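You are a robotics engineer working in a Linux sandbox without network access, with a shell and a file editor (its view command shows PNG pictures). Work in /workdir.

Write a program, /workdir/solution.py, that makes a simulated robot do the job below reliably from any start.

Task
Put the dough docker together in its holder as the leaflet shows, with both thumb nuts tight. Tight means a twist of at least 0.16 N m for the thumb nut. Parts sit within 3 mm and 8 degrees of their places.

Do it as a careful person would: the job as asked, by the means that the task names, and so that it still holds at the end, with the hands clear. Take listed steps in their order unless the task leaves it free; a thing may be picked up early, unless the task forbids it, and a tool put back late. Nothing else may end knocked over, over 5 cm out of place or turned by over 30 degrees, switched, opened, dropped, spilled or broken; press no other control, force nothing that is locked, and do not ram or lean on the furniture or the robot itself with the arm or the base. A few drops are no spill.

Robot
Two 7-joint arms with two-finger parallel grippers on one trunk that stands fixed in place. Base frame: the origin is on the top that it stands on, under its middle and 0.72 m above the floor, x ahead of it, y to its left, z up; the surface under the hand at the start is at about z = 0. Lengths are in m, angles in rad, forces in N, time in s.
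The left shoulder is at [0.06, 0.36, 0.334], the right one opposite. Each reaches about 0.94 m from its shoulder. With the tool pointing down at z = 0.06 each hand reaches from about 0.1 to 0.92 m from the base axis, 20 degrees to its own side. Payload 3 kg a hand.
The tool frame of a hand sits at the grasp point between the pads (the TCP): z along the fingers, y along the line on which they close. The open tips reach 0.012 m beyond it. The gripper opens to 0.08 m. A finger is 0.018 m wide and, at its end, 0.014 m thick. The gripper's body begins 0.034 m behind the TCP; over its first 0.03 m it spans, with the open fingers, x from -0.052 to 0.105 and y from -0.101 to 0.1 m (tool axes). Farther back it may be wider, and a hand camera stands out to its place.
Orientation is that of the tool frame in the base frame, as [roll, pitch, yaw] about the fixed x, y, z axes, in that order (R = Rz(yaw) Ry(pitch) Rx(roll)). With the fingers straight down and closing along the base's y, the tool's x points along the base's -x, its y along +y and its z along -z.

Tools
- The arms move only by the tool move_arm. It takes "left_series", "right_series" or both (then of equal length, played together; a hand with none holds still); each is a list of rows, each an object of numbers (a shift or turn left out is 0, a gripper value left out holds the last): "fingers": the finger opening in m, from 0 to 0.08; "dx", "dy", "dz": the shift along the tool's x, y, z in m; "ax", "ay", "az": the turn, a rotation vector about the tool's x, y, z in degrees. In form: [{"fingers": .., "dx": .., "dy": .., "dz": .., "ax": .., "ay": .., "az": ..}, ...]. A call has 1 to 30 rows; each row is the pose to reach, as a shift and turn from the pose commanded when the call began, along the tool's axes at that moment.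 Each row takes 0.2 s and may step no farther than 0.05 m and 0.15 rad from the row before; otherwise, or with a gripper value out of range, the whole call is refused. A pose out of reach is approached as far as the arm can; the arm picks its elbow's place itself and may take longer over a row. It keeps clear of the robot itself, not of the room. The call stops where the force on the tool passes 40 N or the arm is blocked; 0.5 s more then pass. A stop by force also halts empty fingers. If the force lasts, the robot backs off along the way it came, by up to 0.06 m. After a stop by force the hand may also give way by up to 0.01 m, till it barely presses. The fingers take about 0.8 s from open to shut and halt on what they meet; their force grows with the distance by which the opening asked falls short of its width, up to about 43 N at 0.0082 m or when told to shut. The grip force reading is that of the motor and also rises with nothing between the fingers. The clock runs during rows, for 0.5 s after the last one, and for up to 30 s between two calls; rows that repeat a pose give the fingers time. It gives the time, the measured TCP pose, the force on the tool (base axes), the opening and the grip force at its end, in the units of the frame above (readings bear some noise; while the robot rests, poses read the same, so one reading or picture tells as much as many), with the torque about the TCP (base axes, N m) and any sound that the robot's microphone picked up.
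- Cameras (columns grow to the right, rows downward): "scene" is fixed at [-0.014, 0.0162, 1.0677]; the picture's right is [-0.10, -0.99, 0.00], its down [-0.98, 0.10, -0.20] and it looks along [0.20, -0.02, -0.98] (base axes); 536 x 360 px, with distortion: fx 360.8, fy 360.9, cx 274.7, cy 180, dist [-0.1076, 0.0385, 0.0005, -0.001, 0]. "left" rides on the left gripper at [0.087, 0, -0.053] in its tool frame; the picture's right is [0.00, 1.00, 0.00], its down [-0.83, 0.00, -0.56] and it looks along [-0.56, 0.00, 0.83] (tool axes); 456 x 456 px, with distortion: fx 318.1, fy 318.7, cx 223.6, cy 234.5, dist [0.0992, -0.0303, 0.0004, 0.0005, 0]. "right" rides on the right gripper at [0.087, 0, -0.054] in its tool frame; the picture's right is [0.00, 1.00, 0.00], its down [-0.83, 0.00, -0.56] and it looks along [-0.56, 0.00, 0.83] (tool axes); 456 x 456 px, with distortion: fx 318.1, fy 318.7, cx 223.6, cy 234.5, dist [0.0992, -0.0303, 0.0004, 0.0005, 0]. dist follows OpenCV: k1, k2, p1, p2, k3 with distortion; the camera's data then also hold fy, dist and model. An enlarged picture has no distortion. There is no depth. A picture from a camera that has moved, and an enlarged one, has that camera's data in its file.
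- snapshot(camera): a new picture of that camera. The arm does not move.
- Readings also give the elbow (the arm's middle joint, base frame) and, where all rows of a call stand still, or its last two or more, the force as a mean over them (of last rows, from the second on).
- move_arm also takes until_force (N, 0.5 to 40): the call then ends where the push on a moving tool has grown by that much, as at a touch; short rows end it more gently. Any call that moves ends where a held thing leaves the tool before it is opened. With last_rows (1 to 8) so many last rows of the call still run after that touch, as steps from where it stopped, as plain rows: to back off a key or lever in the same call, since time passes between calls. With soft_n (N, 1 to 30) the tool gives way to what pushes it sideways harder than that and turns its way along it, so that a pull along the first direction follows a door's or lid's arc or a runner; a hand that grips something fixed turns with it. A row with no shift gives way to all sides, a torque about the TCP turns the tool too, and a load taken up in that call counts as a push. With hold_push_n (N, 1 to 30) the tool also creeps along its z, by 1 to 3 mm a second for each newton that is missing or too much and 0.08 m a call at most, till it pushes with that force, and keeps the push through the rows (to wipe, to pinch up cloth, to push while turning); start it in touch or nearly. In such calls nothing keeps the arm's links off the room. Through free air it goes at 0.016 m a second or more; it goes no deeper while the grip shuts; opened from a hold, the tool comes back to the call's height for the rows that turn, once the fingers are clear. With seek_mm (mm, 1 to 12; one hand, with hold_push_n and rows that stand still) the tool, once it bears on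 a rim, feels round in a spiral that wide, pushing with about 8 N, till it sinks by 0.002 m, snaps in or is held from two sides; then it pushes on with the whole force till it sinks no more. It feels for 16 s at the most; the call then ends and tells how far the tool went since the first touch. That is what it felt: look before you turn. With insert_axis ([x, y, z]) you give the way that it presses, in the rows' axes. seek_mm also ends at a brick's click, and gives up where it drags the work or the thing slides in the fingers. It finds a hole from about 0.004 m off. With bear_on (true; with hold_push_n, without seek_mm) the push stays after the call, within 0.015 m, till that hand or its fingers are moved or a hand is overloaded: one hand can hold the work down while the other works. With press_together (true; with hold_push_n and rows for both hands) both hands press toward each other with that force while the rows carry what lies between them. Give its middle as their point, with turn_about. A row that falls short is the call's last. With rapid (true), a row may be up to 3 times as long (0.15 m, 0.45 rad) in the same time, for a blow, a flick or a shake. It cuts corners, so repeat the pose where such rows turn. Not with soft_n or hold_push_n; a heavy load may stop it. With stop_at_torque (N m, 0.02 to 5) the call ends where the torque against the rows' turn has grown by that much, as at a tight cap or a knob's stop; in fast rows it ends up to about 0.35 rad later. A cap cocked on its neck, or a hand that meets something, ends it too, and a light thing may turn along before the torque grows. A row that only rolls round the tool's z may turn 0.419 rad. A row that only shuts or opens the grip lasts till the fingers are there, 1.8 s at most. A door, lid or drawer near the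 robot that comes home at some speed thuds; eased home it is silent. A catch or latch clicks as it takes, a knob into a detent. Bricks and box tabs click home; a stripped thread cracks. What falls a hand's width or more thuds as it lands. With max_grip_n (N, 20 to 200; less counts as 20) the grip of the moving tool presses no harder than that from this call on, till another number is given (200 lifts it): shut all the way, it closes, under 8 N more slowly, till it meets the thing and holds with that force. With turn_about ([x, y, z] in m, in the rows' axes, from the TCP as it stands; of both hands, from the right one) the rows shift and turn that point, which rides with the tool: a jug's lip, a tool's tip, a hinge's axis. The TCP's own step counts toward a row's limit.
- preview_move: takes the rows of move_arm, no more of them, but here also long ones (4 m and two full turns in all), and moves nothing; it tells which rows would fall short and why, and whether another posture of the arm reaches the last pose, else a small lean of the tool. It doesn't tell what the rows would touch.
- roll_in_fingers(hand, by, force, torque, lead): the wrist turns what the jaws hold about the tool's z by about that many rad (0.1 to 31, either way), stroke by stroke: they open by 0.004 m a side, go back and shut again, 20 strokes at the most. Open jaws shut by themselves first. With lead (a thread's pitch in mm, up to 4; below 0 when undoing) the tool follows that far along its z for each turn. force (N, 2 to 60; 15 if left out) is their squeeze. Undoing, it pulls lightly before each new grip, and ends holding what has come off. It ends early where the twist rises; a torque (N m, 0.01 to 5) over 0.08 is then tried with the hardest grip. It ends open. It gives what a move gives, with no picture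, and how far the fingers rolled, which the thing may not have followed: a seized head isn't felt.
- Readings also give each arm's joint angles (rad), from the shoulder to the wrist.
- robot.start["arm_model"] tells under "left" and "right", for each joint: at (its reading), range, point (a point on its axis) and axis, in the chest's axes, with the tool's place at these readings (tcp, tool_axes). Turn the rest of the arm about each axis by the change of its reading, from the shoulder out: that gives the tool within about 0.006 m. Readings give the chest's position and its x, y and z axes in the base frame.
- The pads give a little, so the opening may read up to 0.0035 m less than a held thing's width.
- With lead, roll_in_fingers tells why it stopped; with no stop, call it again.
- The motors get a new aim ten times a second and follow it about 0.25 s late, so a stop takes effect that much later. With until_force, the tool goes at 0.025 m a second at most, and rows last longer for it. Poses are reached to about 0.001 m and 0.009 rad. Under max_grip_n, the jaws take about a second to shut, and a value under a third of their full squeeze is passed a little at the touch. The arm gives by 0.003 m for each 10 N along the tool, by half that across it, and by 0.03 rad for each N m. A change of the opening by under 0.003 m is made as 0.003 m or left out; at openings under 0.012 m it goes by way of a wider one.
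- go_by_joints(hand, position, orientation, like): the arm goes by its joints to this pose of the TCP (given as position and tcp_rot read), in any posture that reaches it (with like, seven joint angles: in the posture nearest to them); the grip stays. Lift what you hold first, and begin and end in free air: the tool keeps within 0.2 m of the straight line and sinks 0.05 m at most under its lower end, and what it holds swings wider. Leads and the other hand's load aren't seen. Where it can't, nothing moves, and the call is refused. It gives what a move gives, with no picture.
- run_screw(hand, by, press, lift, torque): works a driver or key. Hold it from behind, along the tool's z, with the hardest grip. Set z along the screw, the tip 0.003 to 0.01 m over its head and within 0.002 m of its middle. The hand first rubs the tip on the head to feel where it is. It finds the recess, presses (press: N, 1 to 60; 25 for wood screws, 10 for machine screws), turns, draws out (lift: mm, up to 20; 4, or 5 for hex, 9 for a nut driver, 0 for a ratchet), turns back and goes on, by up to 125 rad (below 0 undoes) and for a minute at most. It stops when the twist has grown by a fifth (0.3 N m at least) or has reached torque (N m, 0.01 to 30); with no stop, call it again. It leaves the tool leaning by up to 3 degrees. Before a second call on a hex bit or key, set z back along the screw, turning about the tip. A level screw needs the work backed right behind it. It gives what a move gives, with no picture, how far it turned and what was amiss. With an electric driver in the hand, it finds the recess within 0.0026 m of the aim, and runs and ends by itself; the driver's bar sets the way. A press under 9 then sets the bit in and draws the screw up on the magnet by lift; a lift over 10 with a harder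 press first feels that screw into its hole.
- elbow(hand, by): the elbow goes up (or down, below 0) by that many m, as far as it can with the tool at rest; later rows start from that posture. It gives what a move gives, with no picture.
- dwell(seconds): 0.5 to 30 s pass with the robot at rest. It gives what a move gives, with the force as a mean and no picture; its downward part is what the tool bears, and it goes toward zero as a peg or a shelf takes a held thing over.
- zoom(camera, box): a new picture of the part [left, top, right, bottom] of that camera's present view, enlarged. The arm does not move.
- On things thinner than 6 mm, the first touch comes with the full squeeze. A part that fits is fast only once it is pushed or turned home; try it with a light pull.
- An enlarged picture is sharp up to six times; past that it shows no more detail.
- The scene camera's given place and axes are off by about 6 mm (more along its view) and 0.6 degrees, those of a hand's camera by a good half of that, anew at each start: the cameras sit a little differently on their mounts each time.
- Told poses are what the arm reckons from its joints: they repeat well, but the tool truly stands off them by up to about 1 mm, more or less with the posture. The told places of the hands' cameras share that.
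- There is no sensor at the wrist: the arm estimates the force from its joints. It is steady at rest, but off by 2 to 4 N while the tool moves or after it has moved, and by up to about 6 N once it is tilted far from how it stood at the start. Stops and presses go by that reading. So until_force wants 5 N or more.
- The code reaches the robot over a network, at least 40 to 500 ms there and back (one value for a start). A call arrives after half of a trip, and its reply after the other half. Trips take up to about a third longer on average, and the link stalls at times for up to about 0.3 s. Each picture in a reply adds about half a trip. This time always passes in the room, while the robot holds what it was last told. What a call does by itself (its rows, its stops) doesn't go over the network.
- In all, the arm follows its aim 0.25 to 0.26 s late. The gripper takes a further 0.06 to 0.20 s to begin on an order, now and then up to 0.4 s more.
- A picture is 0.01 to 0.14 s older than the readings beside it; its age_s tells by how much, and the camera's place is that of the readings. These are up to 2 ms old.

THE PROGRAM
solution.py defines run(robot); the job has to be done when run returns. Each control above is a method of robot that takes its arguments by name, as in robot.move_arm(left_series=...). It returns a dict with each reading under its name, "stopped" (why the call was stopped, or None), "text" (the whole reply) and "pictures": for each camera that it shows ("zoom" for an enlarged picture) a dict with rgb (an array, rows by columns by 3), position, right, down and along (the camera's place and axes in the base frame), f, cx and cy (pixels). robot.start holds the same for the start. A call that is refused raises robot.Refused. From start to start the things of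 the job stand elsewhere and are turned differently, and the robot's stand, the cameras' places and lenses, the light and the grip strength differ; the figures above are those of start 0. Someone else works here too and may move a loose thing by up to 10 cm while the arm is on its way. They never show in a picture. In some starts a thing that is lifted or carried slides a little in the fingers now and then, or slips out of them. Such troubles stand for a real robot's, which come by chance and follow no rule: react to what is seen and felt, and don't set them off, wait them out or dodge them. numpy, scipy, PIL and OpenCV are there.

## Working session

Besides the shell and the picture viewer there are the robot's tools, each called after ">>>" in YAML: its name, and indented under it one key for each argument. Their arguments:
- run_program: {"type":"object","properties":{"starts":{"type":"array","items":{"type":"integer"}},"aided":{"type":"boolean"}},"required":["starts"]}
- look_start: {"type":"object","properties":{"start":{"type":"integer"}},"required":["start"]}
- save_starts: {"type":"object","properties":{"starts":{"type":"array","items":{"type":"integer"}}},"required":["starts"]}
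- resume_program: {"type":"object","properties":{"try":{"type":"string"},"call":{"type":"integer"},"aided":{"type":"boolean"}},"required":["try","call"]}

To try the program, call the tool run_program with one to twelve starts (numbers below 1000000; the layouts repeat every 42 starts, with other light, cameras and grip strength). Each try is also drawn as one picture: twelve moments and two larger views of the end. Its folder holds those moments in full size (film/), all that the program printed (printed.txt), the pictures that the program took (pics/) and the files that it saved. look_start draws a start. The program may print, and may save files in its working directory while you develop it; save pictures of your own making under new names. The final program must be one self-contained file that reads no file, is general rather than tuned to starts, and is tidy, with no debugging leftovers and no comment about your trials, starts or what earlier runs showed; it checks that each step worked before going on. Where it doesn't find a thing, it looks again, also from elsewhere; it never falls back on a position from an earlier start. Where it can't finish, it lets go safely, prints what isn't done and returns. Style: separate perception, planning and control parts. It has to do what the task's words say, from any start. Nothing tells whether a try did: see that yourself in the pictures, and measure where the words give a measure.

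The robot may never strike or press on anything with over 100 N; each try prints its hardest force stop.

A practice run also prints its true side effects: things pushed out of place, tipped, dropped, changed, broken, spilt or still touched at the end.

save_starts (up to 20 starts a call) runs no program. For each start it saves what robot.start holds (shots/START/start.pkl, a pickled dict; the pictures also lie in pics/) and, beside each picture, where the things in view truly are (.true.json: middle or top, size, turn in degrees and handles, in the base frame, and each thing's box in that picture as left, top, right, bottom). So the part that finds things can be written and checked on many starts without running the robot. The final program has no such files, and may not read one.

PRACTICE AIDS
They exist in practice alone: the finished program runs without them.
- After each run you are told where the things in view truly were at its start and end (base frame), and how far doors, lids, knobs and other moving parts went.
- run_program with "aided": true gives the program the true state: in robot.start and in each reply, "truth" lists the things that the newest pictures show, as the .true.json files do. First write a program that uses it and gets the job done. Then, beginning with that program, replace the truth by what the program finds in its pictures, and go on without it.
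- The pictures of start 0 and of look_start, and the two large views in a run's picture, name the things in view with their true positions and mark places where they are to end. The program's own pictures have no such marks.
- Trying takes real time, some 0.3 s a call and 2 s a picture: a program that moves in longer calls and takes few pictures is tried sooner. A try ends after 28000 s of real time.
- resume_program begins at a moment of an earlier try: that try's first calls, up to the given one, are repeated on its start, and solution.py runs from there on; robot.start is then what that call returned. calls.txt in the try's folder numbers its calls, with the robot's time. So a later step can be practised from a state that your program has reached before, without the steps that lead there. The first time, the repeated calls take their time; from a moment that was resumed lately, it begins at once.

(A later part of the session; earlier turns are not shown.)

```bash
cd /workdir && cat src/f_control.py src/d_survey.py
```

```text
# ======================================================================================
# Control: one arm with its gripper and camera
# ======================================================================================

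class GaveUp(Exception):
    """A step could not be done; the text says what is the matter."""


class Slipped(Exception):
    """What a hand carried is no longer between its fingers."""


class Hand:
    SOFT_GRIP, NUT_GRIP = 20, 34
    GENTLE_STEP = 0.012
    PARKING_YAW = 120 * DEG

    def __init__(self, robot, side, room):
        self.robot, self.side, self.room = robot, side, room
        self.model = ArmModel(robot.start, side)
        self.lens = robot.start["pictures"][side]
        self.mount, self.tip_height = Pose(), TIP_HEIGHT
        self.load = None
        self.read(robot.start)
        self.camera = self.pose.inverse() @ View(self.lens, Pose()).told
        aside = upright(self.model.points[0] * (1, 1, 0), self.PARKING_YAW * (1 if side == "left" else -1))
        self.parking = aside @ Pose((0.48, 0, 0.48), pointing_down(0))
        self.parked_balls = self.model.whole(self.model.solve([self.parking])[0][0])

    def read(self, reply):
        def reading(name):
            return np.array(reply[f"{self.side}_{name}"], float)

        self.pose = Pose(reading("position"), Rotation.from_euler("xyz", reading("tcp_rot")).as_matrix())
        self.angles, self.width = reading("joint angles"), float(reading("grip_width"))
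        self.moment = float(reading("moment")[2])
        self.stopped = reply.get("stopped")
        if self.load and not self.holds(self.load):
            kind, self.load = self.load, None
            raise Slipped(f"the {kind} slipped out of the {self.side} hand")

    def is_at(self, pose, near=3 * MM, aligned=2 * DEG):
        return (np.linalg.norm(pose.t - self.pose.t) < near
                and np.linalg.norm(turn_vector(pose.R @ self.pose.R.T)) < aligned)

    def play(self, rows, **options):
        rows = [{key: float(value) for key, value in row.items()} for row in rows]
        self.read(self.robot.move_arm(**{f"{self.side}_series": rows}, **options))

    def move(self, *poses, opening=None, step=0.045, **options):
        """Goes through the poses along straight lines. Returns whether it came to the last."""
        way = []
        for here, there in zip((self.pose, *poses), poses):
            swing = turn_vector(there.R @ here.R.T)
            count = int(max(np.linalg.norm(there.t - here.t) / step, np.linalg.norm(swing) / 0.14)) + 1
            way += [here.turned(share * swing).shifted(share * (there.t - here.t)) for share in np.arange(1, count + 1) / count]
        fingers = {} if opening is None else {"fingers": opening}
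        for first in range(0, len(way), 30):
            rows = [self.pose.inverse() @ pose for pose in way[first:first + 30]]
            self.play([dict(zip(("dx", "dy", "dz", "ax", "ay", "az"), np.r_[row.t, turn_vector(row.R) / DEG]), **fingers)
                       for row in rows], **options)
            if self.stopped or not self.is_at(way[first:first + 30][-1], 4 * MM):
                return False
        return True

    def feel(self, *poses, force=8):
        """Like `move`, but slowly, and ends at a touch."""
        return self.move(*poses, step=0.005, until_force=force)

    def home_in(self, pose):
        """Takes up what the arm's friction leaves of a move."""
        for _ in range(3):
            if np.linalg.norm((pose.t - self.pose.t)[:2]) > 0.4 * MM:
                self.move(pose)

    def rise(self, height, opening=None):
        """Draws back to at least this height."""
        if self.pose.t[2] < height - 5 * MM:
            bend = np.clip(BEND_HEIGHT, self.pose.t[2], height)
            self.move(backed_off(self.pose, bend), backed_off(self.pose, height), opening=opening)

    def sink(self, pose, opening=None):
        """Comes down to a pose from above it, gently. Returns whether it is there."""
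        heights = (self.pose.t[2] - 0.02, max(BEND_HEIGHT, pose.t[2]))
        return self.move(*(backed_off(pose, height) for height in heights), pose, opening=opening, step=self.GENTLE_STEP)

    def swing(self, pose, like, halvings=2):
        """Goes to a pose by the joints, in stages if the robot will not do it in one. Returns whether nothing stopped it."""
        try:
            self.read(self.robot.go_by_joints(hand=self.side, position=pose.t.tolist(), like=like.tolist(),
                                              orientation=Rotation.from_matrix(pose.R).as_euler("xyz").tolist()))
            return not self.stopped
        except self.robot.Refused:
            if not halvings:
                return self.move(pose)
        posture = (self.angles + like) / 2
        t, R = (found[0] for found in self.model.forward(posture[None])[:2])
        midway = Pose(t, R).at_height(max(t[2], TRAVEL_HEIGHT))
        return self.swing(midway, posture, halvings - 1) and self.swing(pose, like, halvings - 1)

    def travel(self, pose, like=None):
        """Goes high over the top to a pose. Returns whether it is there."""
        self.rise(TRAVEL_HEIGHT)
        if self.pose.t[2] < TRAVEL_HEIGHT - 0.04:
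            away = (self.pose.t - self.model.points[0]) * (1, 1, 0)
            if not self.move(self.pose.shifted(0.04 * away / np.linalg.norm(away)).at_height(TRAVEL_HEIGHT), step=self.GENTLE_STEP):
                return False
        like = self.model.solve([pose])[0][0] if like is None else like
        start, stop, like = plan_swing(self.model, self.room, self.pose, self.angles, pose, like)
        if not self.is_at(start):
            self.move(start, step=0.03)
        if self.swing(stop, like) and not self.is_at(pose, 0.01):
            self.move(pose, step=0.02)
        return self.is_at(pose, 0.01, 5 * DEG)

    def park(self):
        if not (self.is_at(self.parking, 0.03, 10 * DEG) or any(self.travel(self.parking) for _ in range(3))):
            raise GaveUp(f"the {self.side} arm cannot get out of the way")

    def grip(self, force=SOFT_GRIP):
        self.play([{"fingers": 0.0}], max_grip_n=force)

    def open(self, opening=WIDEST):
        self.load = None
        self.play([{"fingers": opening}])

    def holds(self, kind):
        return -6 * MM < self.width - WIDTHS[kind] < 3 * MM

    def room_to_roll(self):
        """How far the wrist can roll back and forth, forth being clockwise as seen from above."""
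        _, R, _, axes = self.model.forward(self.angles[None])
        return np.sort((self.model.limits[:, 6] + (0.35, -0.35) - self.angles[6]) * np.sign(axes[0, 6] @ R[0, :, 2]))

    def roll(self, angle, step=0.4, lead=0.0, press=0.0):
        """Rolls about the fingers' axis and follows a thread of this lead."""
        count = int(abs(angle) / step) + 1
        self.play([{"az": share / DEG, "dz": press + lead * share / (2 * np.pi)}
                   for share in angle * np.arange(1, count + 1) / count])

    def roll_until_twist(self, rise, step=0.33):
        """Rolls on in short steps until the twist has risen by this much, or the wrist has no more room."""
        moments = [self.moment]
        while self.room_to_roll()[1] > step and moments[-1] < min(moments[-4:]) + rise:
            self.roll(step, step=0.17, lead=THREAD_LEAD)
            moments.append(self.moment)

    def let_go_twist(self, opening):
        """Opens, and tells the twist that the fingers bore: the arm's bias cancels in the difference."""
        held = self.moment
        self.open(opening)
        return held - self.moment

    def zoom(self, box):
        reply = self.robot.zoom(camera=self.side, box=[int(edge) for edge in box])
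        return View(reply["pictures"]["zoom"], self.mount)

    def look_wide(self):
        return self.zoom((0, 0, *self.lens["rgb"].shape[1::-1]))

    def look_at(self, point, radius):
        """An enlarged picture of the ball of this radius round a point."""
        size = self.lens["rgb"].shape[0]
        local = (self.pose @ self.camera @ self.mount).inverse() @ point
        flat = local[:2] / local[2]
        pixel = (self.lens["cx"], self.lens["cy"]) + self.lens["f"] * flat * (1 + self.lens["dist"][0] * flat @ flat)
        half = int(np.clip(self.lens["f"] * radius / local[2] * np.sqrt(1 + flat @ flat), size / 12, size / 2))
        middle = np.clip(np.round(pixel), half, size - half)
        return self.zoom((*(middle - half), *(middle + half)))

    def aimed_at(self, point, distance, yaw, tilt):
        """The tool pose that has a point in the middle of the picture, at this distance."""
        R = pointing_down(yaw, tilt)
        return Pose(point - R @ (self.camera @ (distance * UP)), R)


# ======================================================================================
# Perception: what lies and stands on the top
# ======================================================================================

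@dataclass(eq=False)
class Part:
    kind: str
    pose: Pose
    score: float
    snags: int = 0

    @property
    def shape(self):
        return SHAPES[self.kind]


def past_fingers(view):
    """The mask of the pixels that the open fingers leave free."""
    columns, rows = np.meshgrid(*((np.arange(n) - c) / view.f for n, c in zip(view.size, view.centre)))
    return (rows < 0.23) | ((np.abs(columns) < 0.28) & (rows < 0.5))


def looks_like(view, kind, pose):
    """Whether a part at this pose has the colour of its kind, and a dark hole."""
    shape = SHAPES[kind]
    hole = np.array([shape.half * MM if kind == "plate" else 0.0, 0.0, 0.0])
    face = view.project(pose @ (hole + circle(8.7, 0)[0] * MM))
    red, blue, bright = np.median(sample(view.tints, face)[:, 0], axis=0)
    rim, inside = (np.median(sample(view.image, pixels).max(axis=2))
                   for pixels in (face, view.project(pose @ (hole + circle(0.5 * shape.bore, 0)[0] * MM))))
    if kind == "spacer":
        return red > 0.4 and blue > -0.45
    if kind == "collar":
        return blue < -0.3 and 0.03 < red < -0.55 * blue
    darkest = {"wheel": -0.1, "nut": -0.9, "plate": -3.0}[kind]
    return np.hypot(red, blue) < 0.2 and bright > darkest and inside < 0.93 * rim


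class Plan:
    """A wide view redrawn as seen from straight above, true to scale on the level plane at height z."""
    STEP = 1.4 * MM

    def __init__(self, view, z):
        self.z = z
        height = view.camera.t[2] - z
        rays = view.rays([(u, v) for u in (0, view.size[0]) for v in (0, view.centre[1] + 0.5 * view.f)])
        corners = np.clip(rays[:, :2] / np.maximum(-rays[:, 2:], 1e-3), -1.1, 1.1) * height + view.camera.t[:2]
        self.corner = corners.min(axis=0)
        self.count = tuple((np.ptp(corners, axis=0) / self.STEP + 8).astype(int).tolist())
        cells = np.array([[self.STEP, 0, self.corner[0]], [0, self.STEP, self.corner[1]], [0, 0, 1]])
        self.to_pixels = view.plane_map(z) @ cells
        self.valid = cv2.erode(self.redraw(past_fingers(view).astype(np.float32)), np.ones((5, 5), np.uint8)) > 0.99
        blur = 0.4 * self.STEP * view.f / height
        image = cv2.GaussianBlur(view.image, (0, 0), blur) if blur > 0.6 else view.image
        self.field = Slopes(self.redraw(image), 0.8, self.valid).field * self.valid[..., None]

    def redraw(self, image):
        return cv2.warpPerspective(image, self.to_pixels, self.count, flags=cv2.WARP_INVERSE_MAP | cv2.INTER_LINEAR)

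    def matches(self, shape, least=0.3):
        """The poses at which the edges look like the shape's from above."""
        points, tangents = shape.edges(UP)
        maps = np.array([match_map(self.field, (turned @ points)[:, :2] / self.STEP,
                                   (turned @ np.cross(tangents, UP))[:, :2], np.zeros(2))
                         for turned in (upright(np.zeros(3), yaw) for yaw in shape.yaws)])
        best = maps.max(axis=0)
        peaks = np.argwhere((best > least) & self.valid & (best == cv2.dilate(best, np.ones((11, 11), np.uint8))))
        return [upright([*(self.corner + self.STEP * np.array([column, row])), self.z],
                        shape.yaws[maps[:, row, column].argmax()]) for row, column in peaks]


LYING = (5 * MM, 5 * MM, 0.4 * MM, 0.003, 0.003, 0.1)


def overlap(one, other):
    """Whether two sightings cannot be two parts that lie side by side."""
    return gap(other, one.pose.t[None])[0] < 0.5 * one.shape.radius * MM


def gap(part, points):
    """The level distances of points from a part's outline, below zero inside it."""
    local = np.abs(part.pose.inverse() @ np.c_[points[:, :2], np.full(len(points), part.pose.t[2])]) / MM
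    reach = Wheel.REACH if part.kind == "wheel" else part.shape.radius
    return (np.hypot(np.maximum(0, local[:, 0] - (Plate.half if part.kind == "plate" else 0)), local[:, 1]) - reach) * MM


def differs(part, pose):
    """Whether a pose is further from a part's than two sightings of it would be."""
    spin = wrap(pose.yaw - part.pose.yaw, part.shape.period) if part.shape.period else 0.0
    return bool(np.linalg.norm((pose.t - part.pose.t)[:2]) > 6 * MM or abs(spin) > 8 * DEG)


def best_apart(parts):
    """The best of the sightings that leave each other room."""
    kept = []
    for part in sorted(parts, key=lambda part: -part.score):
        if not any(overlap(part, other) or overlap(other, part) for other in kept):
            kept.append(part)
    return kept


def parts_in(view):
    """The parts that seem to lie flat on the top in one wide view."""
    plans, found = {}, []
    for kind, shape in SHAPES.items():
        z = shape.height * MM
        plans[z] = plans.get(z) or Plan(view, z)
        for pose in plans[z].matches(shape):
            if looks_like(view, kind, pose):
                fit = refine(view, shape, pose, pose, LYING, reaches=(2, 1.5), blur=0.8)
                found.append(Part(kind, fit.pose, fit.score / shape.usual_score))
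    return best_apart(part for part in found if part.score > 0.55)


def parts_in_all(views):
    """The parts that several wide views agree on; a score is the mean over a part's three best views."""
    sightings = [part for view in views for part in parts_in(view)]
    merged = []
    for part in best_apart(sightings):
        scores = sorted(other.score for other in sightings
                        if other.kind == part.kind and np.linalg.norm(other.pose.t - part.pose.t) < 5 * MM)
        merged.append(Part(part.kind, part.pose, sum(scores[-3:]) / 3))
    return [part for part in merged if part.score > 0.28]


class Grid:
    """Square cells over the part of the top that the arms reach."""
    LOW, HIGH = np.array([-0.16, -0.72]), np.array([0.92, 0.72])

    def __init__(self, step):
        self.step = step
        self.count = tuple(np.ceil((self.HIGH - self.LOW) / step).astype(int).tolist())
        self.to_top = np.array([[step, 0, self.LOW[0]], [0, step, self.LOW[1]], [0, 0, 1]])
        self.cells = self.LOW + step * np.dstack(np.meshgrid(*map(np.arange, self.count)))

    def redraw(self, view, image, z):
        """An image of a view as it falls on the cells of the level plane at height z."""
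        ahead = view.camera.inverse() @ np.dstack([self.cells, np.full(self.cells.shape[:2], z)])
        return (ahead[..., 2] > 0) * cv2.warpPerspective(image.astype(np.float32), view.plane_map(z) @ self.to_top,
                                                        self.count, flags=cv2.WARP_INVERSE_MAP | cv2.INTER_LINEAR)


HOLDER = ((-0.044, 0.206), 0.039)
SLOT = ((-0.014, 0.066), 0.014)
TIP_HEIGHT = 0.164


def within(points, box, margin=0.0):
    (back, front), half = box
    return (points[..., 0] > back - margin) & (points[..., 0] < front + margin) & (np.abs(points[..., 1]) < half + margin)


def find_holder(views):
    """A rough pose of the frame, from the holder's long patch of wood with the slot at one end."""
    grid = Grid(4 * MM)
    wood, seen = 0.0, 0.0
    for view in views:
        red, blue = view.tints[..., 0], view.tints[..., 1]
        free = past_fingers(view)
        wood += grid.redraw(view, free & (red > 0.18) & (blue < -0.18) & (red < -1.6 * blue), 0.018)
        seen += grid.redraw(view, free, 0.018)
    wood = ((wood / np.maximum(seen, 1)) ** 2).astype(np.float32)
    around = grid.step * np.dstack(np.meshgrid(*[np.arange(-60, 61)] * 2, 0)).reshape(121, 121, 3)
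    best = Fit(Pose(), -1.0)
    for yaw in np.arange(0, 360, 3) * DEG:
        local = around @ turn(yaw * UP)
        slot = within(local, SLOT)
        board = within(local, HOLDER) & ~slot
        rim = within(local, HOLDER, 0.016) & ~within(local, HOLDER)
        pattern = board / board.sum() - 0.7 * rim / rim.sum() - 0.3 * slot / slot.sum()
        _, score, _, (column, row) = cv2.minMaxLoc(cv2.filter2D(wood, -1, pattern, borderType=cv2.BORDER_CONSTANT))
        if score > best.score:
            best = Fit(upright([*grid.cells[row, column], TIP_HEIGHT], yaw), score)
    return best


def raised_points(views):
    """Points on whatever stands above the top, by sweeping level planes through views taken side by side."""
    def patch(image):
        return cv2.blur(image, (7, 7))

    first, others = views[0], views[1:]
    greys = [cv2.GaussianBlur(view.image.mean(axis=2), (0, 0), 0.8) for view in views]
    mean = patch(greys[0])
    spread = np.maximum(patch(greys[0] ** 2) - mean ** 2, 0)
    grain = 4 * np.quantile(spread, 0.2) + 2e-5
    eye = first.camera.t[2]
    levels = eye - 1 / np.linspace(1 / (eye + 0.03), 1 / (eye - 0.29), 100)
    free = past_fingers(first).astype(np.float32)
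    likeness = np.ones((len(levels), *mean.shape), np.float32)
    for alike, z in zip(likeness, levels):
        for view, grey in zip(others, greys[1:]):
            shift = view.plane_map(z) @ np.linalg.inv(first.plane_map(z))
            moved, there = (cv2.warpPerspective(image, shift, mean.shape[::-1], flags=cv2.WARP_INVERSE_MAP | cv2.INTER_LINEAR)
                            for image in (grey, free))
            moved_mean = patch(moved)
            shared = patch(moved * greys[0]) - moved_mean * mean
            np.minimum(alike, (patch(there) > 0.99) * 2 * shared / (spread + patch(moved ** 2) - moved_mean ** 2 + grain), out=alike)
    level, best = likeness.argmax(axis=0), likeness.max(axis=0)
    for index, alike in enumerate(likeness):
        alike[np.abs(level - index) <= 3] = 0
    sure = (best > 0.8) & (1 - likeness.max(axis=0) > 2 * (1 - best)) & (patch(free) > 0.99) & (level < len(levels) - 1)
    steady = np.where(sure, 16 * (level + 10), 0).astype(np.int16)
    cv2.filterSpeckles(steady, 0, 40, 16)
    rows, columns = np.nonzero((steady > 0) & (levels[level] > 0.028))
    return first.on_level(np.c_[columns, rows], levels[level[rows, columns]][:, None])
```

```bash
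cd /workdir && cat src/c_vision.py devtail.py build.py lg.py; ls runs | tail -30
```

```text
# ======================================================================================
# Perception: pictures, and fitting a shape to one
# ======================================================================================

class View:
    """An undistorted picture of a hand camera; `mount` corrects the camera's told pose."""

    def __init__(self, picture, mount):
        self.image = np.sqrt(np.asarray(picture["rgb"], np.float32) / 255 + 0.01)
        self.f = float(picture["f"])
        self.centre = np.array([picture["cx"], picture["cy"]], float)
        u, _, v = np.linalg.svd(np.c_[picture["right"], picture["down"], picture["along"]])
        self.told = Pose(picture["position"], u @ v)
        self.camera = self.told @ mount
        self.size = np.array(self.image.shape[1::-1])
        self._slopes = {}

    def project(self, points, camera=None):
        local = (camera or self.camera).inverse() @ points
        return self.centre + self.f * local[..., :2] / np.maximum(local[..., 2:], 1e-3)

    def pixel_size(self, point):
        return (self.camera.inverse() @ point)[2] / self.f

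    def inside(self, pixels, border=2):
        return np.all((pixels >= border) & (pixels <= self.size - 1 - border), axis=-1)

    def rays(self, pixels):
        flat = (np.asarray(pixels, float) - self.centre) / self.f
        return np.concatenate([flat, np.ones_like(flat[..., :1])], axis=-1) @ self.camera.R.T

    def on_level(self, pixels, z):
        """Where the sight lines of pixels meet the level plane at height z."""
        rays = self.rays(pixels)
        return self.camera.t + rays * (z - self.camera.t[2]) / rays[..., 2:]

    def plane_map(self, z):
        """The homography from (x, y) on the level plane at height z to pixels."""
        lens = np.array([[self.f, 0, self.centre[0]], [0, self.f, self.centre[1]], [0, 0, 1]])
        world = self.camera.inverse()
        return lens @ np.c_[world.R[:, :2], world @ (z * UP)]

    @cached_property
    def tints(self):
        """Redness, blueness and brightness of each pixel as logarithms, against those of the grey top."""
        logs = 2 * np.log(cv2.GaussianBlur(self.image, (0, 0), 0.7))
        tints = np.dstack([logs[..., 0] - logs[..., 1], logs[..., 2] - logs[..., 1], logs.mean(axis=2)])
        some = tints[::4, ::4].reshape(-1, 3)
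        chroma = np.hypot(some[:, 0], some[:, 1])
        return tints - np.median(some[chroma <= np.quantile(chroma, 0.7)], axis=0)

    def slopes(self, blur):
        if blur not in self._slopes:
            self._slopes[blur] = Slopes(self.image, blur)
        return self._slopes[blur]


def sample(image, pixels):
    pixels = np.asarray(pixels, np.float32).reshape(len(pixels), -1, 2)
    return cv2.remap(image, pixels, None, cv2.INTER_LINEAR, borderMode=cv2.BORDER_CONSTANT)


class Slopes:
    """The colour gradients of a picture.

    `field` holds each pixel's edge direction as a doubled angle, near unit length on any clear
    edge and near zero in grain, so that it depends on neither light nor the sign of the contrast.
    """

    def __init__(self, image, blur, valid=None):
        smooth = cv2.GaussianBlur(image, (0, 0), blur)
        self.dx, self.dy = (cv2.Scharr(smooth, cv2.CV_32F, *order, scale=blur / 32) for order in ((1, 0), (0, 1)))
        xx, yy, xy = ((a * b).sum(axis=2) for a, b in ((self.dx, self.dx), (self.dy, self.dy), (self.dx, self.dy)))
        energy = xx + yy
        self.grain = 8 * float(np.quantile(energy if valid is None else energy[valid], 0.3)) + 2e-5
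        self.field = np.dstack([xx - yy, 2 * xy]) / (energy + self.grain)[..., None]

    def agreement(self, pixels, normals):
        """How well the picture's edges run like a model's: 1 at best, about 0 by chance."""
        return (sample(self.field, pixels)[:, 0] * doubled(normals)).sum(axis=1)

    def nearest_edges(self, pixels, normals, reach):
        """For each point, the offset of the likeliest edge along its normal, and a weight."""
        steps = np.arange(-np.ceil(reach) - 1, np.ceil(reach) + 2)
        probes = pixels[:, None] + steps[:, None] * normals[:, None]
        dx, dy = sample(self.dx, probes), sample(self.dy, probes)
        nx, ny = normals[:, 0, None, None], normals[:, 1, None, None]
        across, along = ((dx * nx + dy * ny) ** 2).sum(axis=2), ((dy * nx - dx * ny) ** 2).sum(axis=2)
        before, here, after = (np.sqrt(across[:, i:len(steps) - 2 + i]) for i in range(3))
        clear = (across / (across + 4 * along + self.grain))[:, 1:-1] * ((here >= before) & (here > after))
        best = np.argmax(clear * here ** 0.3 * np.exp(-0.5 * (steps[1:-1] / (0.6 * reach)) ** 2), axis=1)
        before, here, after, weight = (a[np.arange(len(best)), best] for a in (before, here, after, clear))
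        fraction = 0.5 * (after - before) / np.maximum(2 * here - before - after, 1e-9)
        return steps[1:-1][best] + np.clip(fraction, -0.5, 0.5), weight


def doubled(normals):
    return np.c_[normals[:, 0] ** 2 - normals[:, 1] ** 2, 2 * normals[:, 0] * normals[:, 1]]


def outline(view, shape, pose):
    """The shape's edge points in the picture: their places in space, pixels and unit normals."""
    points, tangents = shape.edges(pose.inverse() @ view.camera.t)
    points, tangents = pose @ points, tangents @ pose.R.T
    pixels = view.project(points)
    along = view.project(points + 1e-4 * tangents) - pixels
    normals = along[:, ::-1] * (-1, 1) / (np.linalg.norm(along, axis=1, keepdims=True) + 1e-12)
    return points, pixels, normals


def match_map(field, pixels, normals, anchor):
    """The mean agreement of an outline, for its anchor put on each pixel of an edge field."""
    offsets = pixels - anchor
    low = np.minimum(np.floor(offsets.min(axis=0)), 0).astype(int)
    size = np.maximum(np.floor(offsets.max(axis=0)), 0).astype(int) - low + 2
    corner = np.floor(offsets).astype(int)
    part = offsets - corner
    kernel = np.zeros((size[1], size[0], 2), np.float32)
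    for step in ((0, 0), (0, 1), (1, 0), (1, 1)):
        share = np.prod(np.where(step, part, 1 - part), axis=1, keepdims=True)
        column, row = (corner + step - low).T
        np.add.at(kernel, (row, column), share * doubled(normals) / len(pixels))
    return sum(cv2.filter2D(np.ascontiguousarray(field[..., i]), -1, kernel[..., i], anchor=tuple((-low).tolist()),
                            borderType=cv2.BORDER_CONSTANT) for i in range(2))


@dataclass
class Fit:
    pose: Pose
    score: float


def fit_score(view, shape, pose, blur=1.5):
    _, pixels, normals = outline(view, shape, pose)
    return float(view.slopes(blur).agreement(pixels, normals).mean())


def refine(view, shape, pose, prior, spread, reaches=(6, 4, 3, 2, 2), blur=1.5):
    """Draws a pose onto the picture's edges; `spread` (3 shifts, 3 turns) ties it to `prior`."""
    for reach in reaches:
        points, pixels, normals = outline(view, shape, pose)
        offsets, weights = view.slopes(blur).nearest_edges(pixels, normals, reach)
        weights = weights * view.inside(pixels, reach + 2) * 40 / len(points)
        moves = [np.broadcast_to(axis, points.shape) for axis in np.eye(3)]
        moves += [np.cross(axis, points - pose.t) for axis in np.eye(3)]
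        jacobian = np.array([((view.project(points + 1e-5 * m) - pixels) * normals).sum(axis=1) for m in moves]).T / 1e-5
        drift = np.r_[pose.t - prior.t, turn_vector(pose.R @ prior.R.T)]
        stiffness = np.diag(np.asarray(spread, float) ** -2)
        step = np.zeros(6)
        for _ in range(4):
            trust = weights / (1 + ((offsets - jacobian @ step) / (0.35 * reach)) ** 2)
            weighted = jacobian.T * trust
            step = np.linalg.solve(weighted @ jacobian + stiffness, weighted @ offsets - stiffness @ drift)
        pose = pose.turned(step[3:]).shifted(step[:3])
    return Fit(pose, fit_score(view, shape, pose, blur))


def locate(view, shape, guesses, radius, spread, tries=3):
    """The best fit of a shape within `radius` (level, as seen) of any of the guessed poses."""
    pixel = view.pixel_size(guesses[0].t)
    shrink = int(np.clip(round(0.25 * MM / pixel), 1, 3))
    field = Slopes(cv2.resize(view.image, None, fx=1 / shrink, fy=1 / shrink, interpolation=cv2.INTER_AREA), 1.0).field
    grid = np.dstack(np.meshgrid(np.arange(field.shape[1]), np.arange(field.shape[0]))) * shrink + (shrink - 1) / 2
    starts = []
    for guess in guesses:
        _, pixels, normals = outline(view, shape, guess)
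        anchor = view.project(guess.t)
        scores = match_map(field, pixels / shrink, normals, anchor / shrink)
        scores[np.linalg.norm(grid - anchor, axis=2) > radius / pixel + shrink] = -1
        peaks = (scores == cv2.dilate(scores, np.ones((3, 3), np.uint8))) & (scores > max(0.75 * scores.max(), -1))
        starts += [(score, guess, spot) for score, spot in zip(scores[peaks], grid[peaks])]
    fits = [Fit(guesses[0], -1.0)]
    for _, guess, spot in sorted(starts, key=lambda start: -start[0])[:tries]:
        moved = Pose(view.on_level(spot, guess.t[2]), guess.R)
        fits.append(refine(view, shape, moved, moved, spread))
    return max(fits, key=lambda fit: fit.score)


def calibrate(views, frames):
    """The mount of a camera and the frame's pose, from single fits of the frame in several views."""
    marks = np.array([[x, 0, z] for x in (0, STUD_SPAN) for z in (0, -Stud.LENGTH)]) * MM
    seen = [view.project(frame @ marks) for view, frame in zip(views, frames)]

    def poses(x):
        return Pose(x[:3], turn(x[3:6])), frames[0].turned(x[9:]).shifted(x[6:9])

    def misses(x):
        mount, frame = poses(x)
        off = [(view.project(frame @ marks, view.told @ mount) - pixels).ravel() * view.pixel_size(frame.t) / (0.2 * MM)
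               for view, pixels in zip(views, seen)]
        return np.concatenate(off + [x[:3] / (4 * MM), x[3:6] / (0.4 * DEG)])

    solved = least_squares(misses, np.zeros(12), loss="soft_l1", x_scale=1e-3)
    return *poses(solved.x), 0.2 * MM * float(np.median(np.abs(solved.fun[:-6])))


# ---------------- development logging (not part of the final program) ----------------
import pickle as _pk, time as _tm, os as _os, traceback as _tb
_LOG = open("dev.log", "w"); _N = [0]; _T = [0.0]; _TRUTH = [None]
def dlog(*a):
    _LOG.write("%6.1f " % _T[0] + " ".join(str(x) for x in a) + "\n"); _LOG.flush()
def _p(pose): return "%s y%.1f l%.1f" % (np.round(pose.t * 1e3, 1).tolist(), pose.yaw / DEG, pose.lean / DEG)
def _tp(pose): return "%s h%.1f t%.1f" % (np.round(pose.t * 1e3, 1).tolist(), heading(pose) / DEG, tilt_of(pose) / DEG)
class _Spy:
    def __init__(s, robot): s._r = robot; s.start = robot.start; s.Refused = robot.Refused; s.calls = 0
    def __getattr__(s, name):
        f = getattr(s._r, name)
        def call(**kw):
            s.calls += 1
            try: r = f(**kw)
            except s.Refused as e:
                dlog("#%d" % s.calls, name, "REFUSED", str(e)[:200]); raise
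            _T[0] = r.get("time_s", _T[0]); _TRUTH[0] = r.get("truth", _TRUTH[0])
            if name not in ("zoom", "snapshot"):
                h = kw.get("hand") or ("left" if "left_series" in kw else "right")
                P = Pose(r[h + "_position"], Rotation.from_euler("xyz", r[h + "_tcp_rot"]).as_matrix())
                extra = [l for l in r["text"].split("\n") if l and not l.startswith(("left", "right", "chest", "time"))]
                dlog("#%d" % s.calls, name[:4], h[0], _tp(P), "w%.1f" % (1e3 * r[h + "_grip_width"]), "F", r[h + "_wrist_force"], "Mz", r[h + "_moment"][2],
                     "q", np.round(r[h + "_joint angles"], 2).tolist(), {k: v for k, v in kw.items() if k in ("until_force", "stop_at_torque")} or "", r.get("stopped") or "", " ".join(extra)[:160])
            return r
        return call
_zoom0 = Hand.zoom
def _zoom(self, box):
    reply = self.robot.zoom(camera=self.side, box=[int(e) for e in box]); pic = reply["pictures"]["zoom"]
    v = View(pic, self.mount); v.n = self.robot.calls
    _os.makedirs("v", exist_ok=True)
    _pk.dump(dict(pic=dict(pic), mount=(self.mount.t, self.mount.R), tool=(self.pose.t, self.pose.R), truth=reply.get("truth")), open("v/%04d.pkl" % v.n, "wb"))
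    return v
Hand.zoom = _zoom
_locate0 = locate
def locate(view, shape, guesses, radius, spread, tries=3):
    fit = _locate0(view, shape, guesses, radius, spread, tries)
    name = [k for k, v in SHAPES.items() if v is shape] or [type(shape).__name__]
    g = guesses[len(guesses) // 2]
    dlog("#%d" % view.n, "fit", name[0], "%.2f" % fit.score, _p(fit.pose), "d", np.round((fit.pose.t - g.t) * 1e3, 1).tolist())
    if fit.score > getattr(view, "best", -2):
        view.best = fit.score
        im = np.ascontiguousarray((np.clip(view.image ** 2 - 0.01, 0, 1) * 255).astype(np.uint8)[:, :, ::-1])
        for p in outline(view, shape, fit.pose)[1]:
            cv2.circle(im, tuple(np.round(np.clip(p, -999, 999) * 16).astype(int).tolist()), 12, (0, 255, 0), -1, cv2.LINE_AA, 4)
        cv2.imwrite("v/%04d.jpg" % view.n, im)
    return fit
def _trace(cls, name, show=lambda *a: ""):
    f = getattr(cls, name)
    def g(self, *a, **k):
        dlog(">>", name, [x for x in a if isinstance(x, (str, int, float))])
        r = f(self, *a, **k)
        dlog("<<", name, show(self, r, *a))
        return r
    setattr(cls, name, g)
def _dump(s):
    _pk.dump(dict(frame=(s.frame.t, s.frame.R), columns=s.columns.data, parts=[(p.kind, p.pose.t, p.pose.R, p.score) for p in s.parts]), open("bench.pkl", "wb")); return ""
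_trace(Bench, "survey", lambda s, r: _dump(s) + "\n" + "\n".join("   %s %.2f %s" % (p.kind, p.score, _p(p.pose)) for p in s.parts))
_trace(Bench, "calibrate_camera", lambda s, r, h: "%s %s %s frame %s" % (h.side, np.round(h.mount.t * 1e3, 2), np.round(turn_vector(h.mount.R) / DEG, 2), _p(s.frame)))
_trace(Bench, "search")
_trace(Fetcher, "best_way", lambda s, r, p: "%s %s -> %s %s" % (p.kind, _p(p.pose), r[0] and "%s %s o%.0f w%.0f cost %.2f" % (r[0].side, _tp(r[0].pose), r[0].opening * 1e3, r[0].width * 1e3, r[0].cost), r[1]))
_trace(Fetcher, "slide"); _trace(Fetcher, "put_down"); _trace(Bench, "recover_frame")
_trace(Assembler, "lower", lambda s, r, h, *a: "%s trim %s" % (r, np.round(s.trim[h.side] * 1e3, 1))); _trace(Assembler, "stagger"); _trace(Assembler, "put_on"); _trace(Assembler, "tighten", lambda s, r, h, n, seat: "%.2f seat %.1f" % (r, seat.t[2] * 1e3))
_trace(Assembler, "measure_held", lambda s, r, *a: "%s %s" % (np.round(s.held.t * 1e3, 1), np.round(s.held.R[:, 2], 3)))
_twist0 = Hand.let_go_twist
def _twist(self, o):
    t = _twist0(self, o); dlog("twist %.2f" % t); return t
Hand.let_go_twist = _twist
_note0 = Bench.note
def _note(self, seen):
    old = list(self.parts); r = _note0(self, seen)
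    if r and old: dlog("news", [(p.kind, round(p.score, 2), _p(p.pose)) for p in self.parts if p not in old], "gone", [(p.kind, _p(p.pose)) for p in old if p not in self.parts])
    return r
Bench.note = _note
_run0 = run
def run(robot):
    try: _run0(_Spy(robot))
    except Exception:
        dlog(_tb.format_exc()); print(_tb.format_exc()[-900:])
import glob,sys
s=''.join(open(f).read() for f in sorted(glob.glob('/workdir/src/*.py')))
if 'final' not in sys.argv:
    s+=open('/workdir/devtail.py').read()
    for a in sys.argv[1:]: s+=open(a).read()
open('/workdir/solution.py','w').write(s); compile(s,'solution.py','exec'); print(len(s.split('\n')),'lines')
import sys,re
# usage: lg.py run from_call to_call [q]
d=sys.argv[1]; a=int(sys.argv[2]) if len(sys.argv)>2 else 0; b=int(sys.argv[3]) if len(sys.argv)>3 else 10**9
n=0
for l in open('runs/%s/dev.log'%d):
    m=re.search(r'#(\d+)',l)
    if m: n=int(m.group(1))
    if a<=n<=b and '>> best_way' not in l and '>> measure_held' not in l:
        if 'q' not in sys.argv: l=re.sub(r' q \[[^\]]*\]','',l)
        l=l.replace("{'until_force': ","uf").replace(', ',',').replace('  ',' ')
        print(l.rstrip()[:210])
015_start0
015_start17
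016_start0
016_start17
017_start0
018_start0
018_start1
018_start2
018_start3
019_start1
019_start16
019_start20
019_start21
019_start34
019_start4
019_start5
019_start6
019_start7
019_start8
020_start16
020_start6
021_start1
021_start11
021_start16
021_start21
021_start3
021_start34
021_start4
021_start5
021_start6
```

```bash
cd /workdir && grep -n "best_way\|put_on\|slide\|search\|news" runs/021_start34/dev.log | grep -v ">> best" | cut -c1-230 | tail -50; cat runs/021_start34/printed.txt | tail
```

```text
340: 418.9 news [('wheel', 1.04, '[336.6, 69.0, 9.0] y-2.7 l0.0')] gone []
342: 418.9 << best_way wheel [336.6, 69.0, 9.0] y-2.7 l0.0 -> left [336.6, 69.0, 13.5] h-77.7 t0.0 o69 w57 cost 0.22 None
369: 446.0 << put_on 
375: 446.0 >> put_on ['spacer', 0, 0.0]
377: 446.0 << best_way spacer [372.1, -229.5, 10.0] y0.0 l0.0 -> left [372.1, -229.5, 13.5] h-0.0 t0.0 o34 w22 cost 0.23 None
404: 474.8 << put_on 
410: 474.8 >> put_on ['wheel', 0, 0.2617993877991494]
412: 474.8 << best_way wheel [441.8, 72.8, 9.0] y26.4 l0.0 -> left [441.8, 72.8, 13.5] h-78.6 t0.0 o69 w57 cost 0.16 None
439: 503.3 << put_on 
469: 537.5 >> put_on ['spacer', 0, 0.0]
471: 537.5 << best_way spacer [302.8, -290.9, 10.0] y-0.0 l0.0 -> left [302.8, -290.9, 13.5] h-0.0 t0.0 o34 w22 cost 0.29 None
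500: 567.9 << put_on 
512: 582.9 >> put_on ['wheel', 0, 0.0]
514: 582.9 << best_way wheel [279.4, 219.3, 9.0] y7.5 l0.0 -> right [279.4, 219.3, 13.5] h82.5 t0.0 o69 w57 cost 0.38 None
541: 610.4 << put_on 
547: 610.4 >> put_on ['spacer', 0, 0.0]
549: 610.4 << best_way spacer [152.7, -287.4, 10.0] y-0.0 l0.0 -> left [157.3, -282.8, 16.2] h-135.0 t-25.0 o34 w22 cost 2.57 None
561: 640.6 << best_way spacer [150.9, -286.3, 10.0] y-0.0 l0.0 -> left [155.4, -281.7, 16.2] h-135.0 t-25.0 o34 w22 cost 2.62 None
569: 656.3 << best_way spacer [150.7, -286.1, 10.0] y-0.0 l0.0 -> left [144.8, -262.9, 16.2] h-150.0 t-25.0 o80 w22 cost 2.82 None
577: 671.5 << best_way spacer [151.1, -286.1, 10.0] y-0.0 l0.0 -> left [144.4, -263.4, 16.4] h30.0 t44.0 o80 w22 cost 2.83 None
585: 691.6 << best_way spacer [151.9, -286.7, 10.0] y-0.2 l0.0 -> left [172.7, -298.4, 16.2] h-135.0 t-25.0 o80 w22 cost 2.88 None
593: 710.8 << best_way spacer [150.9, -286.5, 10.0] y0.1 l0.0 -> left [171.0, -298.8, 16.4] h45.0 t44.0 o80 w22 cost 3.10 None
601: 730.9 << best_way spacer [151.8, -286.8, 10.0] y0.0 l0.0 -> left [121.2, -223.6, 17.0] h30.0 t40.0 o80 w80 cost 0.11 [ 0.01000043 -0.01732026  0.        ]
603: 749.8 >> slide []
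609: 760.0 << slide 
613: 762.7 << best_way spacer [153.8, -289.5, 10.0] y-0.1 l0.0 -> None None
614: 762.7 >> search ['spacer']
628: 811.5 news [('spacer', 1.05, '[152.2, -290.1, 10.0] y-0.1 l0.0')] gone []
629: 811.5 << search 
631: 811.5 << best_way spacer [152.2, -290.1, 10.0] y-0.1 l0.0 -> None None
633: 811.5 << best_way spacer [152.2, -290.1, 10.0] y-0.1 l0.0 -> None None
635: 811.5 << best_way spacer [152.2, -290.1, 10.0] y-0.1 l0.0 -> None None
637: 811.5 << best_way spacer [152.2, -290.1, 10.0] y-0.1 l0.0 -> None None
639: 811.5 << best_way spacer [152.2, -290.1, 10.0] y-0.1 l0.0 -> left [146.2, -266.9, 16.2] h-150.0 t-25.0 o80 w22 cost 2.83 None
648: 864.2 << best_way spacer [152.9, -288.9, 10.0] y-0.1 l0.0 -> left [157.4, -284.4, 16.2] h-135.0 t-25.0 o34 w22 cost 2.69 None
656: 880.2 << best_way spacer [152.4, -289.5, 10.0] y-0.1 l0.0 -> left [173.2, -301.2, 16.2] h-135.0 t-25.0 o80 w22 cost 2.90 None
664: 895.4 << best_way spacer [152.5, -289.5, 10.0] y0.0 l0.0 -> left [145.8, -266.8, 16.4] h30.0 t44.0 o80 w22 cost 3.04 None
672: 914.7 << best_way spacer [153.6, -289.7, 10.0] y-0.1 l0.0 -> left [173.8, -302.1, 16.4] h45.0 t44.0 o80 w22 cost 3.00 None
680: 931.4 << best_way spacer [153.4, -289.7, 10.0] y-0.0 l0.0 -> left [122.9, -226.5, 17.0] h30.0 t40.0 o80 w80 cost 0.14 [ 0.00999115 -0.01732562  0.        ]
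682: 949.5 >> slide []
688: 959.5 << slide 
692: 962.2 << best_way spacer [154.0, -289.8, 10.0] y-0.1 l0.0 -> None None
693: 962.2 >> search ['spacer']
707:1008.0 news [('spacer', 1.05, '[152.5, -290.0, 10.0] y-0.0 l0.0')] gone []
708:1008.0 << search 
710:1008.0 << best_way spacer [152.5, -290.0, 10.0] y-0.0 l0.0 -> None None
712:1008.0 << best_way spacer [152.5, -290.0, 10.0] y-0.0 l0.0 -> None None
714:1008.0 << best_way spacer [152.5, -290.0, 10.0] y-0.0 l0.0 -> None None
716:1008.0 << best_way spacer [152.5, -290.0, 10.0] y-0.0 l0.0 -> None None
718:1008.0 << best_way spacer [152.5, -290.0, 10.0] y-0.0 l0.0 -> left [157.0, -285.4, 16.2] h-135.0 t-25.0 o34 w22 cost 2.82 None
the wheel slipped out of the right hand
the wheel slipped out of the left hand
Not done, because no spacer could be picked up. Still to do: spacer, wheel, collar, plate, nut, nut.
```

```bash
cd /workdir && grep -n "best_way\|put_on\|slide\|search\|news" runs/021_start21/dev.log | grep -v ">> best" | cut -c1-230 | tail -50; cat runs/021_start21/printed.txt | grep -v "^T " | tail
```

```text
815:1049.2 << put_on 
917:1152.0 >> put_on ['nut', 0]
919:1152.0 << best_way nut [119.0, -141.3, 16.0] y-0.0 l0.0 -> left [123.0, -141.3, 19.9] h-0.0 t30.0 o38 w26 cost 1.11 None
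926:1181.6 news [('nut', 0.93, '[119.3, -141.8, 16.0] y-0.3 l0.0')] gone []
928:1181.6 << best_way nut [119.3, -141.8, 16.0] y-0.3 l0.0 -> left [123.3, -141.8, 19.9] h-0.0 t30.0 o38 w26 cost 1.11 None
934:1208.7 news [('nut', 0.92, '[119.3, -141.8, 16.0] y0.1 l0.0')] gone []
936:1208.7 << best_way nut [119.3, -141.8, 16.0] y0.1 l0.0 -> left [123.3, -141.8, 19.9] h-0.0 t30.0 o38 w26 cost 1.11 None
942:1236.7 news [('nut', 0.8, '[119.3, -141.7, 16.0] y-0.0 l0.0')] gone []
944:1236.7 << best_way nut [119.3, -141.7, 16.0] y-0.0 l0.0 -> left [123.3, -141.7, 19.9] h-0.0 t30.0 o38 w26 cost 1.11 None
950:1264.5 news [('nut', 0.84, '[119.4, -141.6, 16.0] y-0.4 l0.0')] gone []
952:1264.5 << best_way nut [119.4, -141.6, 16.0] y-0.4 l0.0 -> left [123.4, -141.6, 19.9] h-0.0 t30.0 o38 w26 cost 1.11 None
958:1292.6 news [('nut', 0.77, '[119.2, -142.1, 16.0] y-0.1 l0.0')] gone []
960:1292.6 << best_way nut [119.2, -142.1, 16.0] y-0.1 l0.0 -> left [123.2, -142.1, 19.9] h-0.0 t30.0 o38 w26 cost 1.11 None
966:1321.4 news [('nut', 0.9, '[119.3, -141.7, 16.0] y-0.3 l0.0')] gone []
968:1321.4 << best_way nut [119.3, -141.7, 16.0] y-0.3 l0.0 -> left [123.3, -141.7, 19.9] h-0.0 t30.0 o38 w26 cost 1.11 None
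974:1350.0 news [('nut', 0.85, '[119.1, -141.8, 16.0] y-0.0 l0.0')] gone []
976:1350.0 << best_way nut [119.1, -141.8, 16.0] y-0.0 l0.0 -> left [123.1, -141.8, 19.9] h-0.0 t30.0 o38 w26 cost 1.11 None
982:1380.1 news [('nut', 0.81, '[119.2, -142.0, 16.0] y-0.2 l0.0')] gone []
984:1380.1 << best_way nut [119.2, -142.0, 16.0] y-0.2 l0.0 -> left [123.2, -142.0, 19.9] h-0.0 t30.0 o38 w26 cost 1.11 None
990:1410.3 news [('nut', 0.8, '[119.2, -141.4, 16.0] y-0.0 l0.0')] gone []
992:1410.3 << best_way nut [119.2, -141.4, 16.0] y-0.0 l0.0 -> left [123.2, -141.4, 19.9] h-0.0 t30.0 o38 w26 cost 1.11 None
998:1440.0 news [('nut', 0.87, '[119.4, -142.0, 16.0] y-0.0 l0.0')] gone []
1000:1440.0 << best_way nut [119.4, -142.0, 16.0] y-0.0 l0.0 -> left [123.4, -142.0, 19.9] h-0.0 t30.0 o38 w26 cost 1.11 None
1006:1468.6 news [('nut', 0.81, '[119.2, -141.7, 16.0] y-0.1 l0.0')] gone []
1008:1468.6 << best_way nut [119.2, -141.7, 16.0] y-0.1 l0.0 -> left [123.2, -141.7, 19.9] h-0.0 t30.0 o38 w26 cost 1.11 None
1014:1499.6 news [('nut', 0.86, '[119.5, -141.7, 16.0] y-1.3 l0.0')] gone []
1016:1499.6 << best_way nut [119.5, -141.7, 16.0] y-1.3 l0.0 -> left [123.5, -141.7, 19.9] h-0.0 t30.0 o38 w26 cost 1.11 None
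1022:1526.8 news [('nut', 0.89, '[119.4, -141.6, 16.0] y0.2 l0.0')] gone []
1024:1526.8 << best_way nut [119.4, -141.6, 16.0] y0.2 l0.0 -> left [123.4, -141.6, 19.9] h-0.0 t30.0 o38 w26 cost 1.11 None
1030:1554.2 news [('nut', 0.85, '[119.3, -141.9, 16.0] y-0.2 l0.0')] gone []
1032:1554.2 << best_way nut [119.3, -141.9, 16.0] y-0.2 l0.0 -> left [123.3, -141.9, 19.9] h-0.0 t30.0 o38 w26 cost 1.11 None
1038:1582.4 news [('nut', 0.79, '[119.4, -141.1, 16.0] y0.8 l0.0')] gone []
1040:1582.4 << best_way nut [119.4, -141.1, 16.0] y0.8 l0.0 -> left [123.4, -141.1, 19.9] h-0.0 t30.0 o38 w26 cost 1.11 None
1046:1609.9 news [('nut', 0.89, '[119.4, -141.9, 16.0] y-0.1 l0.0')] gone []
1048:1609.9 << best_way nut [119.4, -141.9, 16.0] y-0.1 l0.0 -> left [123.4, -141.9, 19.9] h-0.0 t30.0 o38 w26 cost 1.11 None
1054:1638.8 news [('nut', 0.92, '[119.3, -141.6, 16.0] y0.2 l0.0')] gone []
1056:1638.8 << best_way nut [119.3, -141.6, 16.0] y0.2 l0.0 -> left [123.3, -141.6, 19.9] h-0.0 t30.0 o38 w26 cost 1.11 None
1062:1666.1 news [('nut', 0.81, '[119.5, -141.4, 16.0] y-0.2 l0.0')] gone []
1064:1666.1 << best_way nut [119.5, -141.4, 16.0] y-0.2 l0.0 -> left [123.5, -141.4, 19.9] h-0.0 t30.0 o38 w26 cost 1.11 None
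1070:1694.2 news [('nut', 0.87, '[119.5, -141.4, 16.0] y-0.7 l0.0')] gone []
1072:1694.2 << best_way nut [119.5, -141.4, 16.0] y-0.7 l0.0 -> left [123.5, -141.4, 19.9] h-0.0 t30.0 o38 w26 cost 1.11 None
1078:1722.5 news [('nut', 0.91, '[119.2, -141.8, 16.0] y0.5 l0.0')] gone []
1080:1722.5 << best_way nut [119.2, -141.8, 16.0] y0.5 l0.0 -> left [123.2, -141.8, 19.9] h-0.0 t30.0 o38 w26 cost 1.11 None
1086:1751.0 news [('nut', 0.87, '[119.0, -141.5, 16.0] y0.6 l0.0')] gone []
1088:1751.0 << best_way nut [119.0, -141.5, 16.0] y0.6 l0.0 -> left [123.0, -141.5, 19.9] h-0.0 t30.0 o38 w26 cost 1.11 None
1094:1779.4 news [('nut', 0.83, '[119.3, -141.3, 16.0] y0.0 l0.0')] gone []
1096:1779.4 << best_way nut [119.3, -141.3, 16.0] y0.0 l0.0 -> left [123.3, -141.3, 19.9] h-0.0 t30.0 o38 w26 cost 1.11 None
1102:1809.7 news [('nut', 0.8, '[119.3, -141.7, 16.0] y0.1 l0.0')] gone []
1104:1809.7 << best_way nut [119.3, -141.7, 16.0] y0.1 l0.0 -> left [123.3, -141.7, 19.9] h-0.0 t30.0 o38 w26 cost 1.11 None
1110:1839.9 news [('nut', 0.88, '[119.2, -141.9, 16.0] y-0.4 l0.0')] gone []
the wheel slipped out of the right hand
nut tight with 0.29 N m
Not done, because no nut could be picked up. Still to do: nut.
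```

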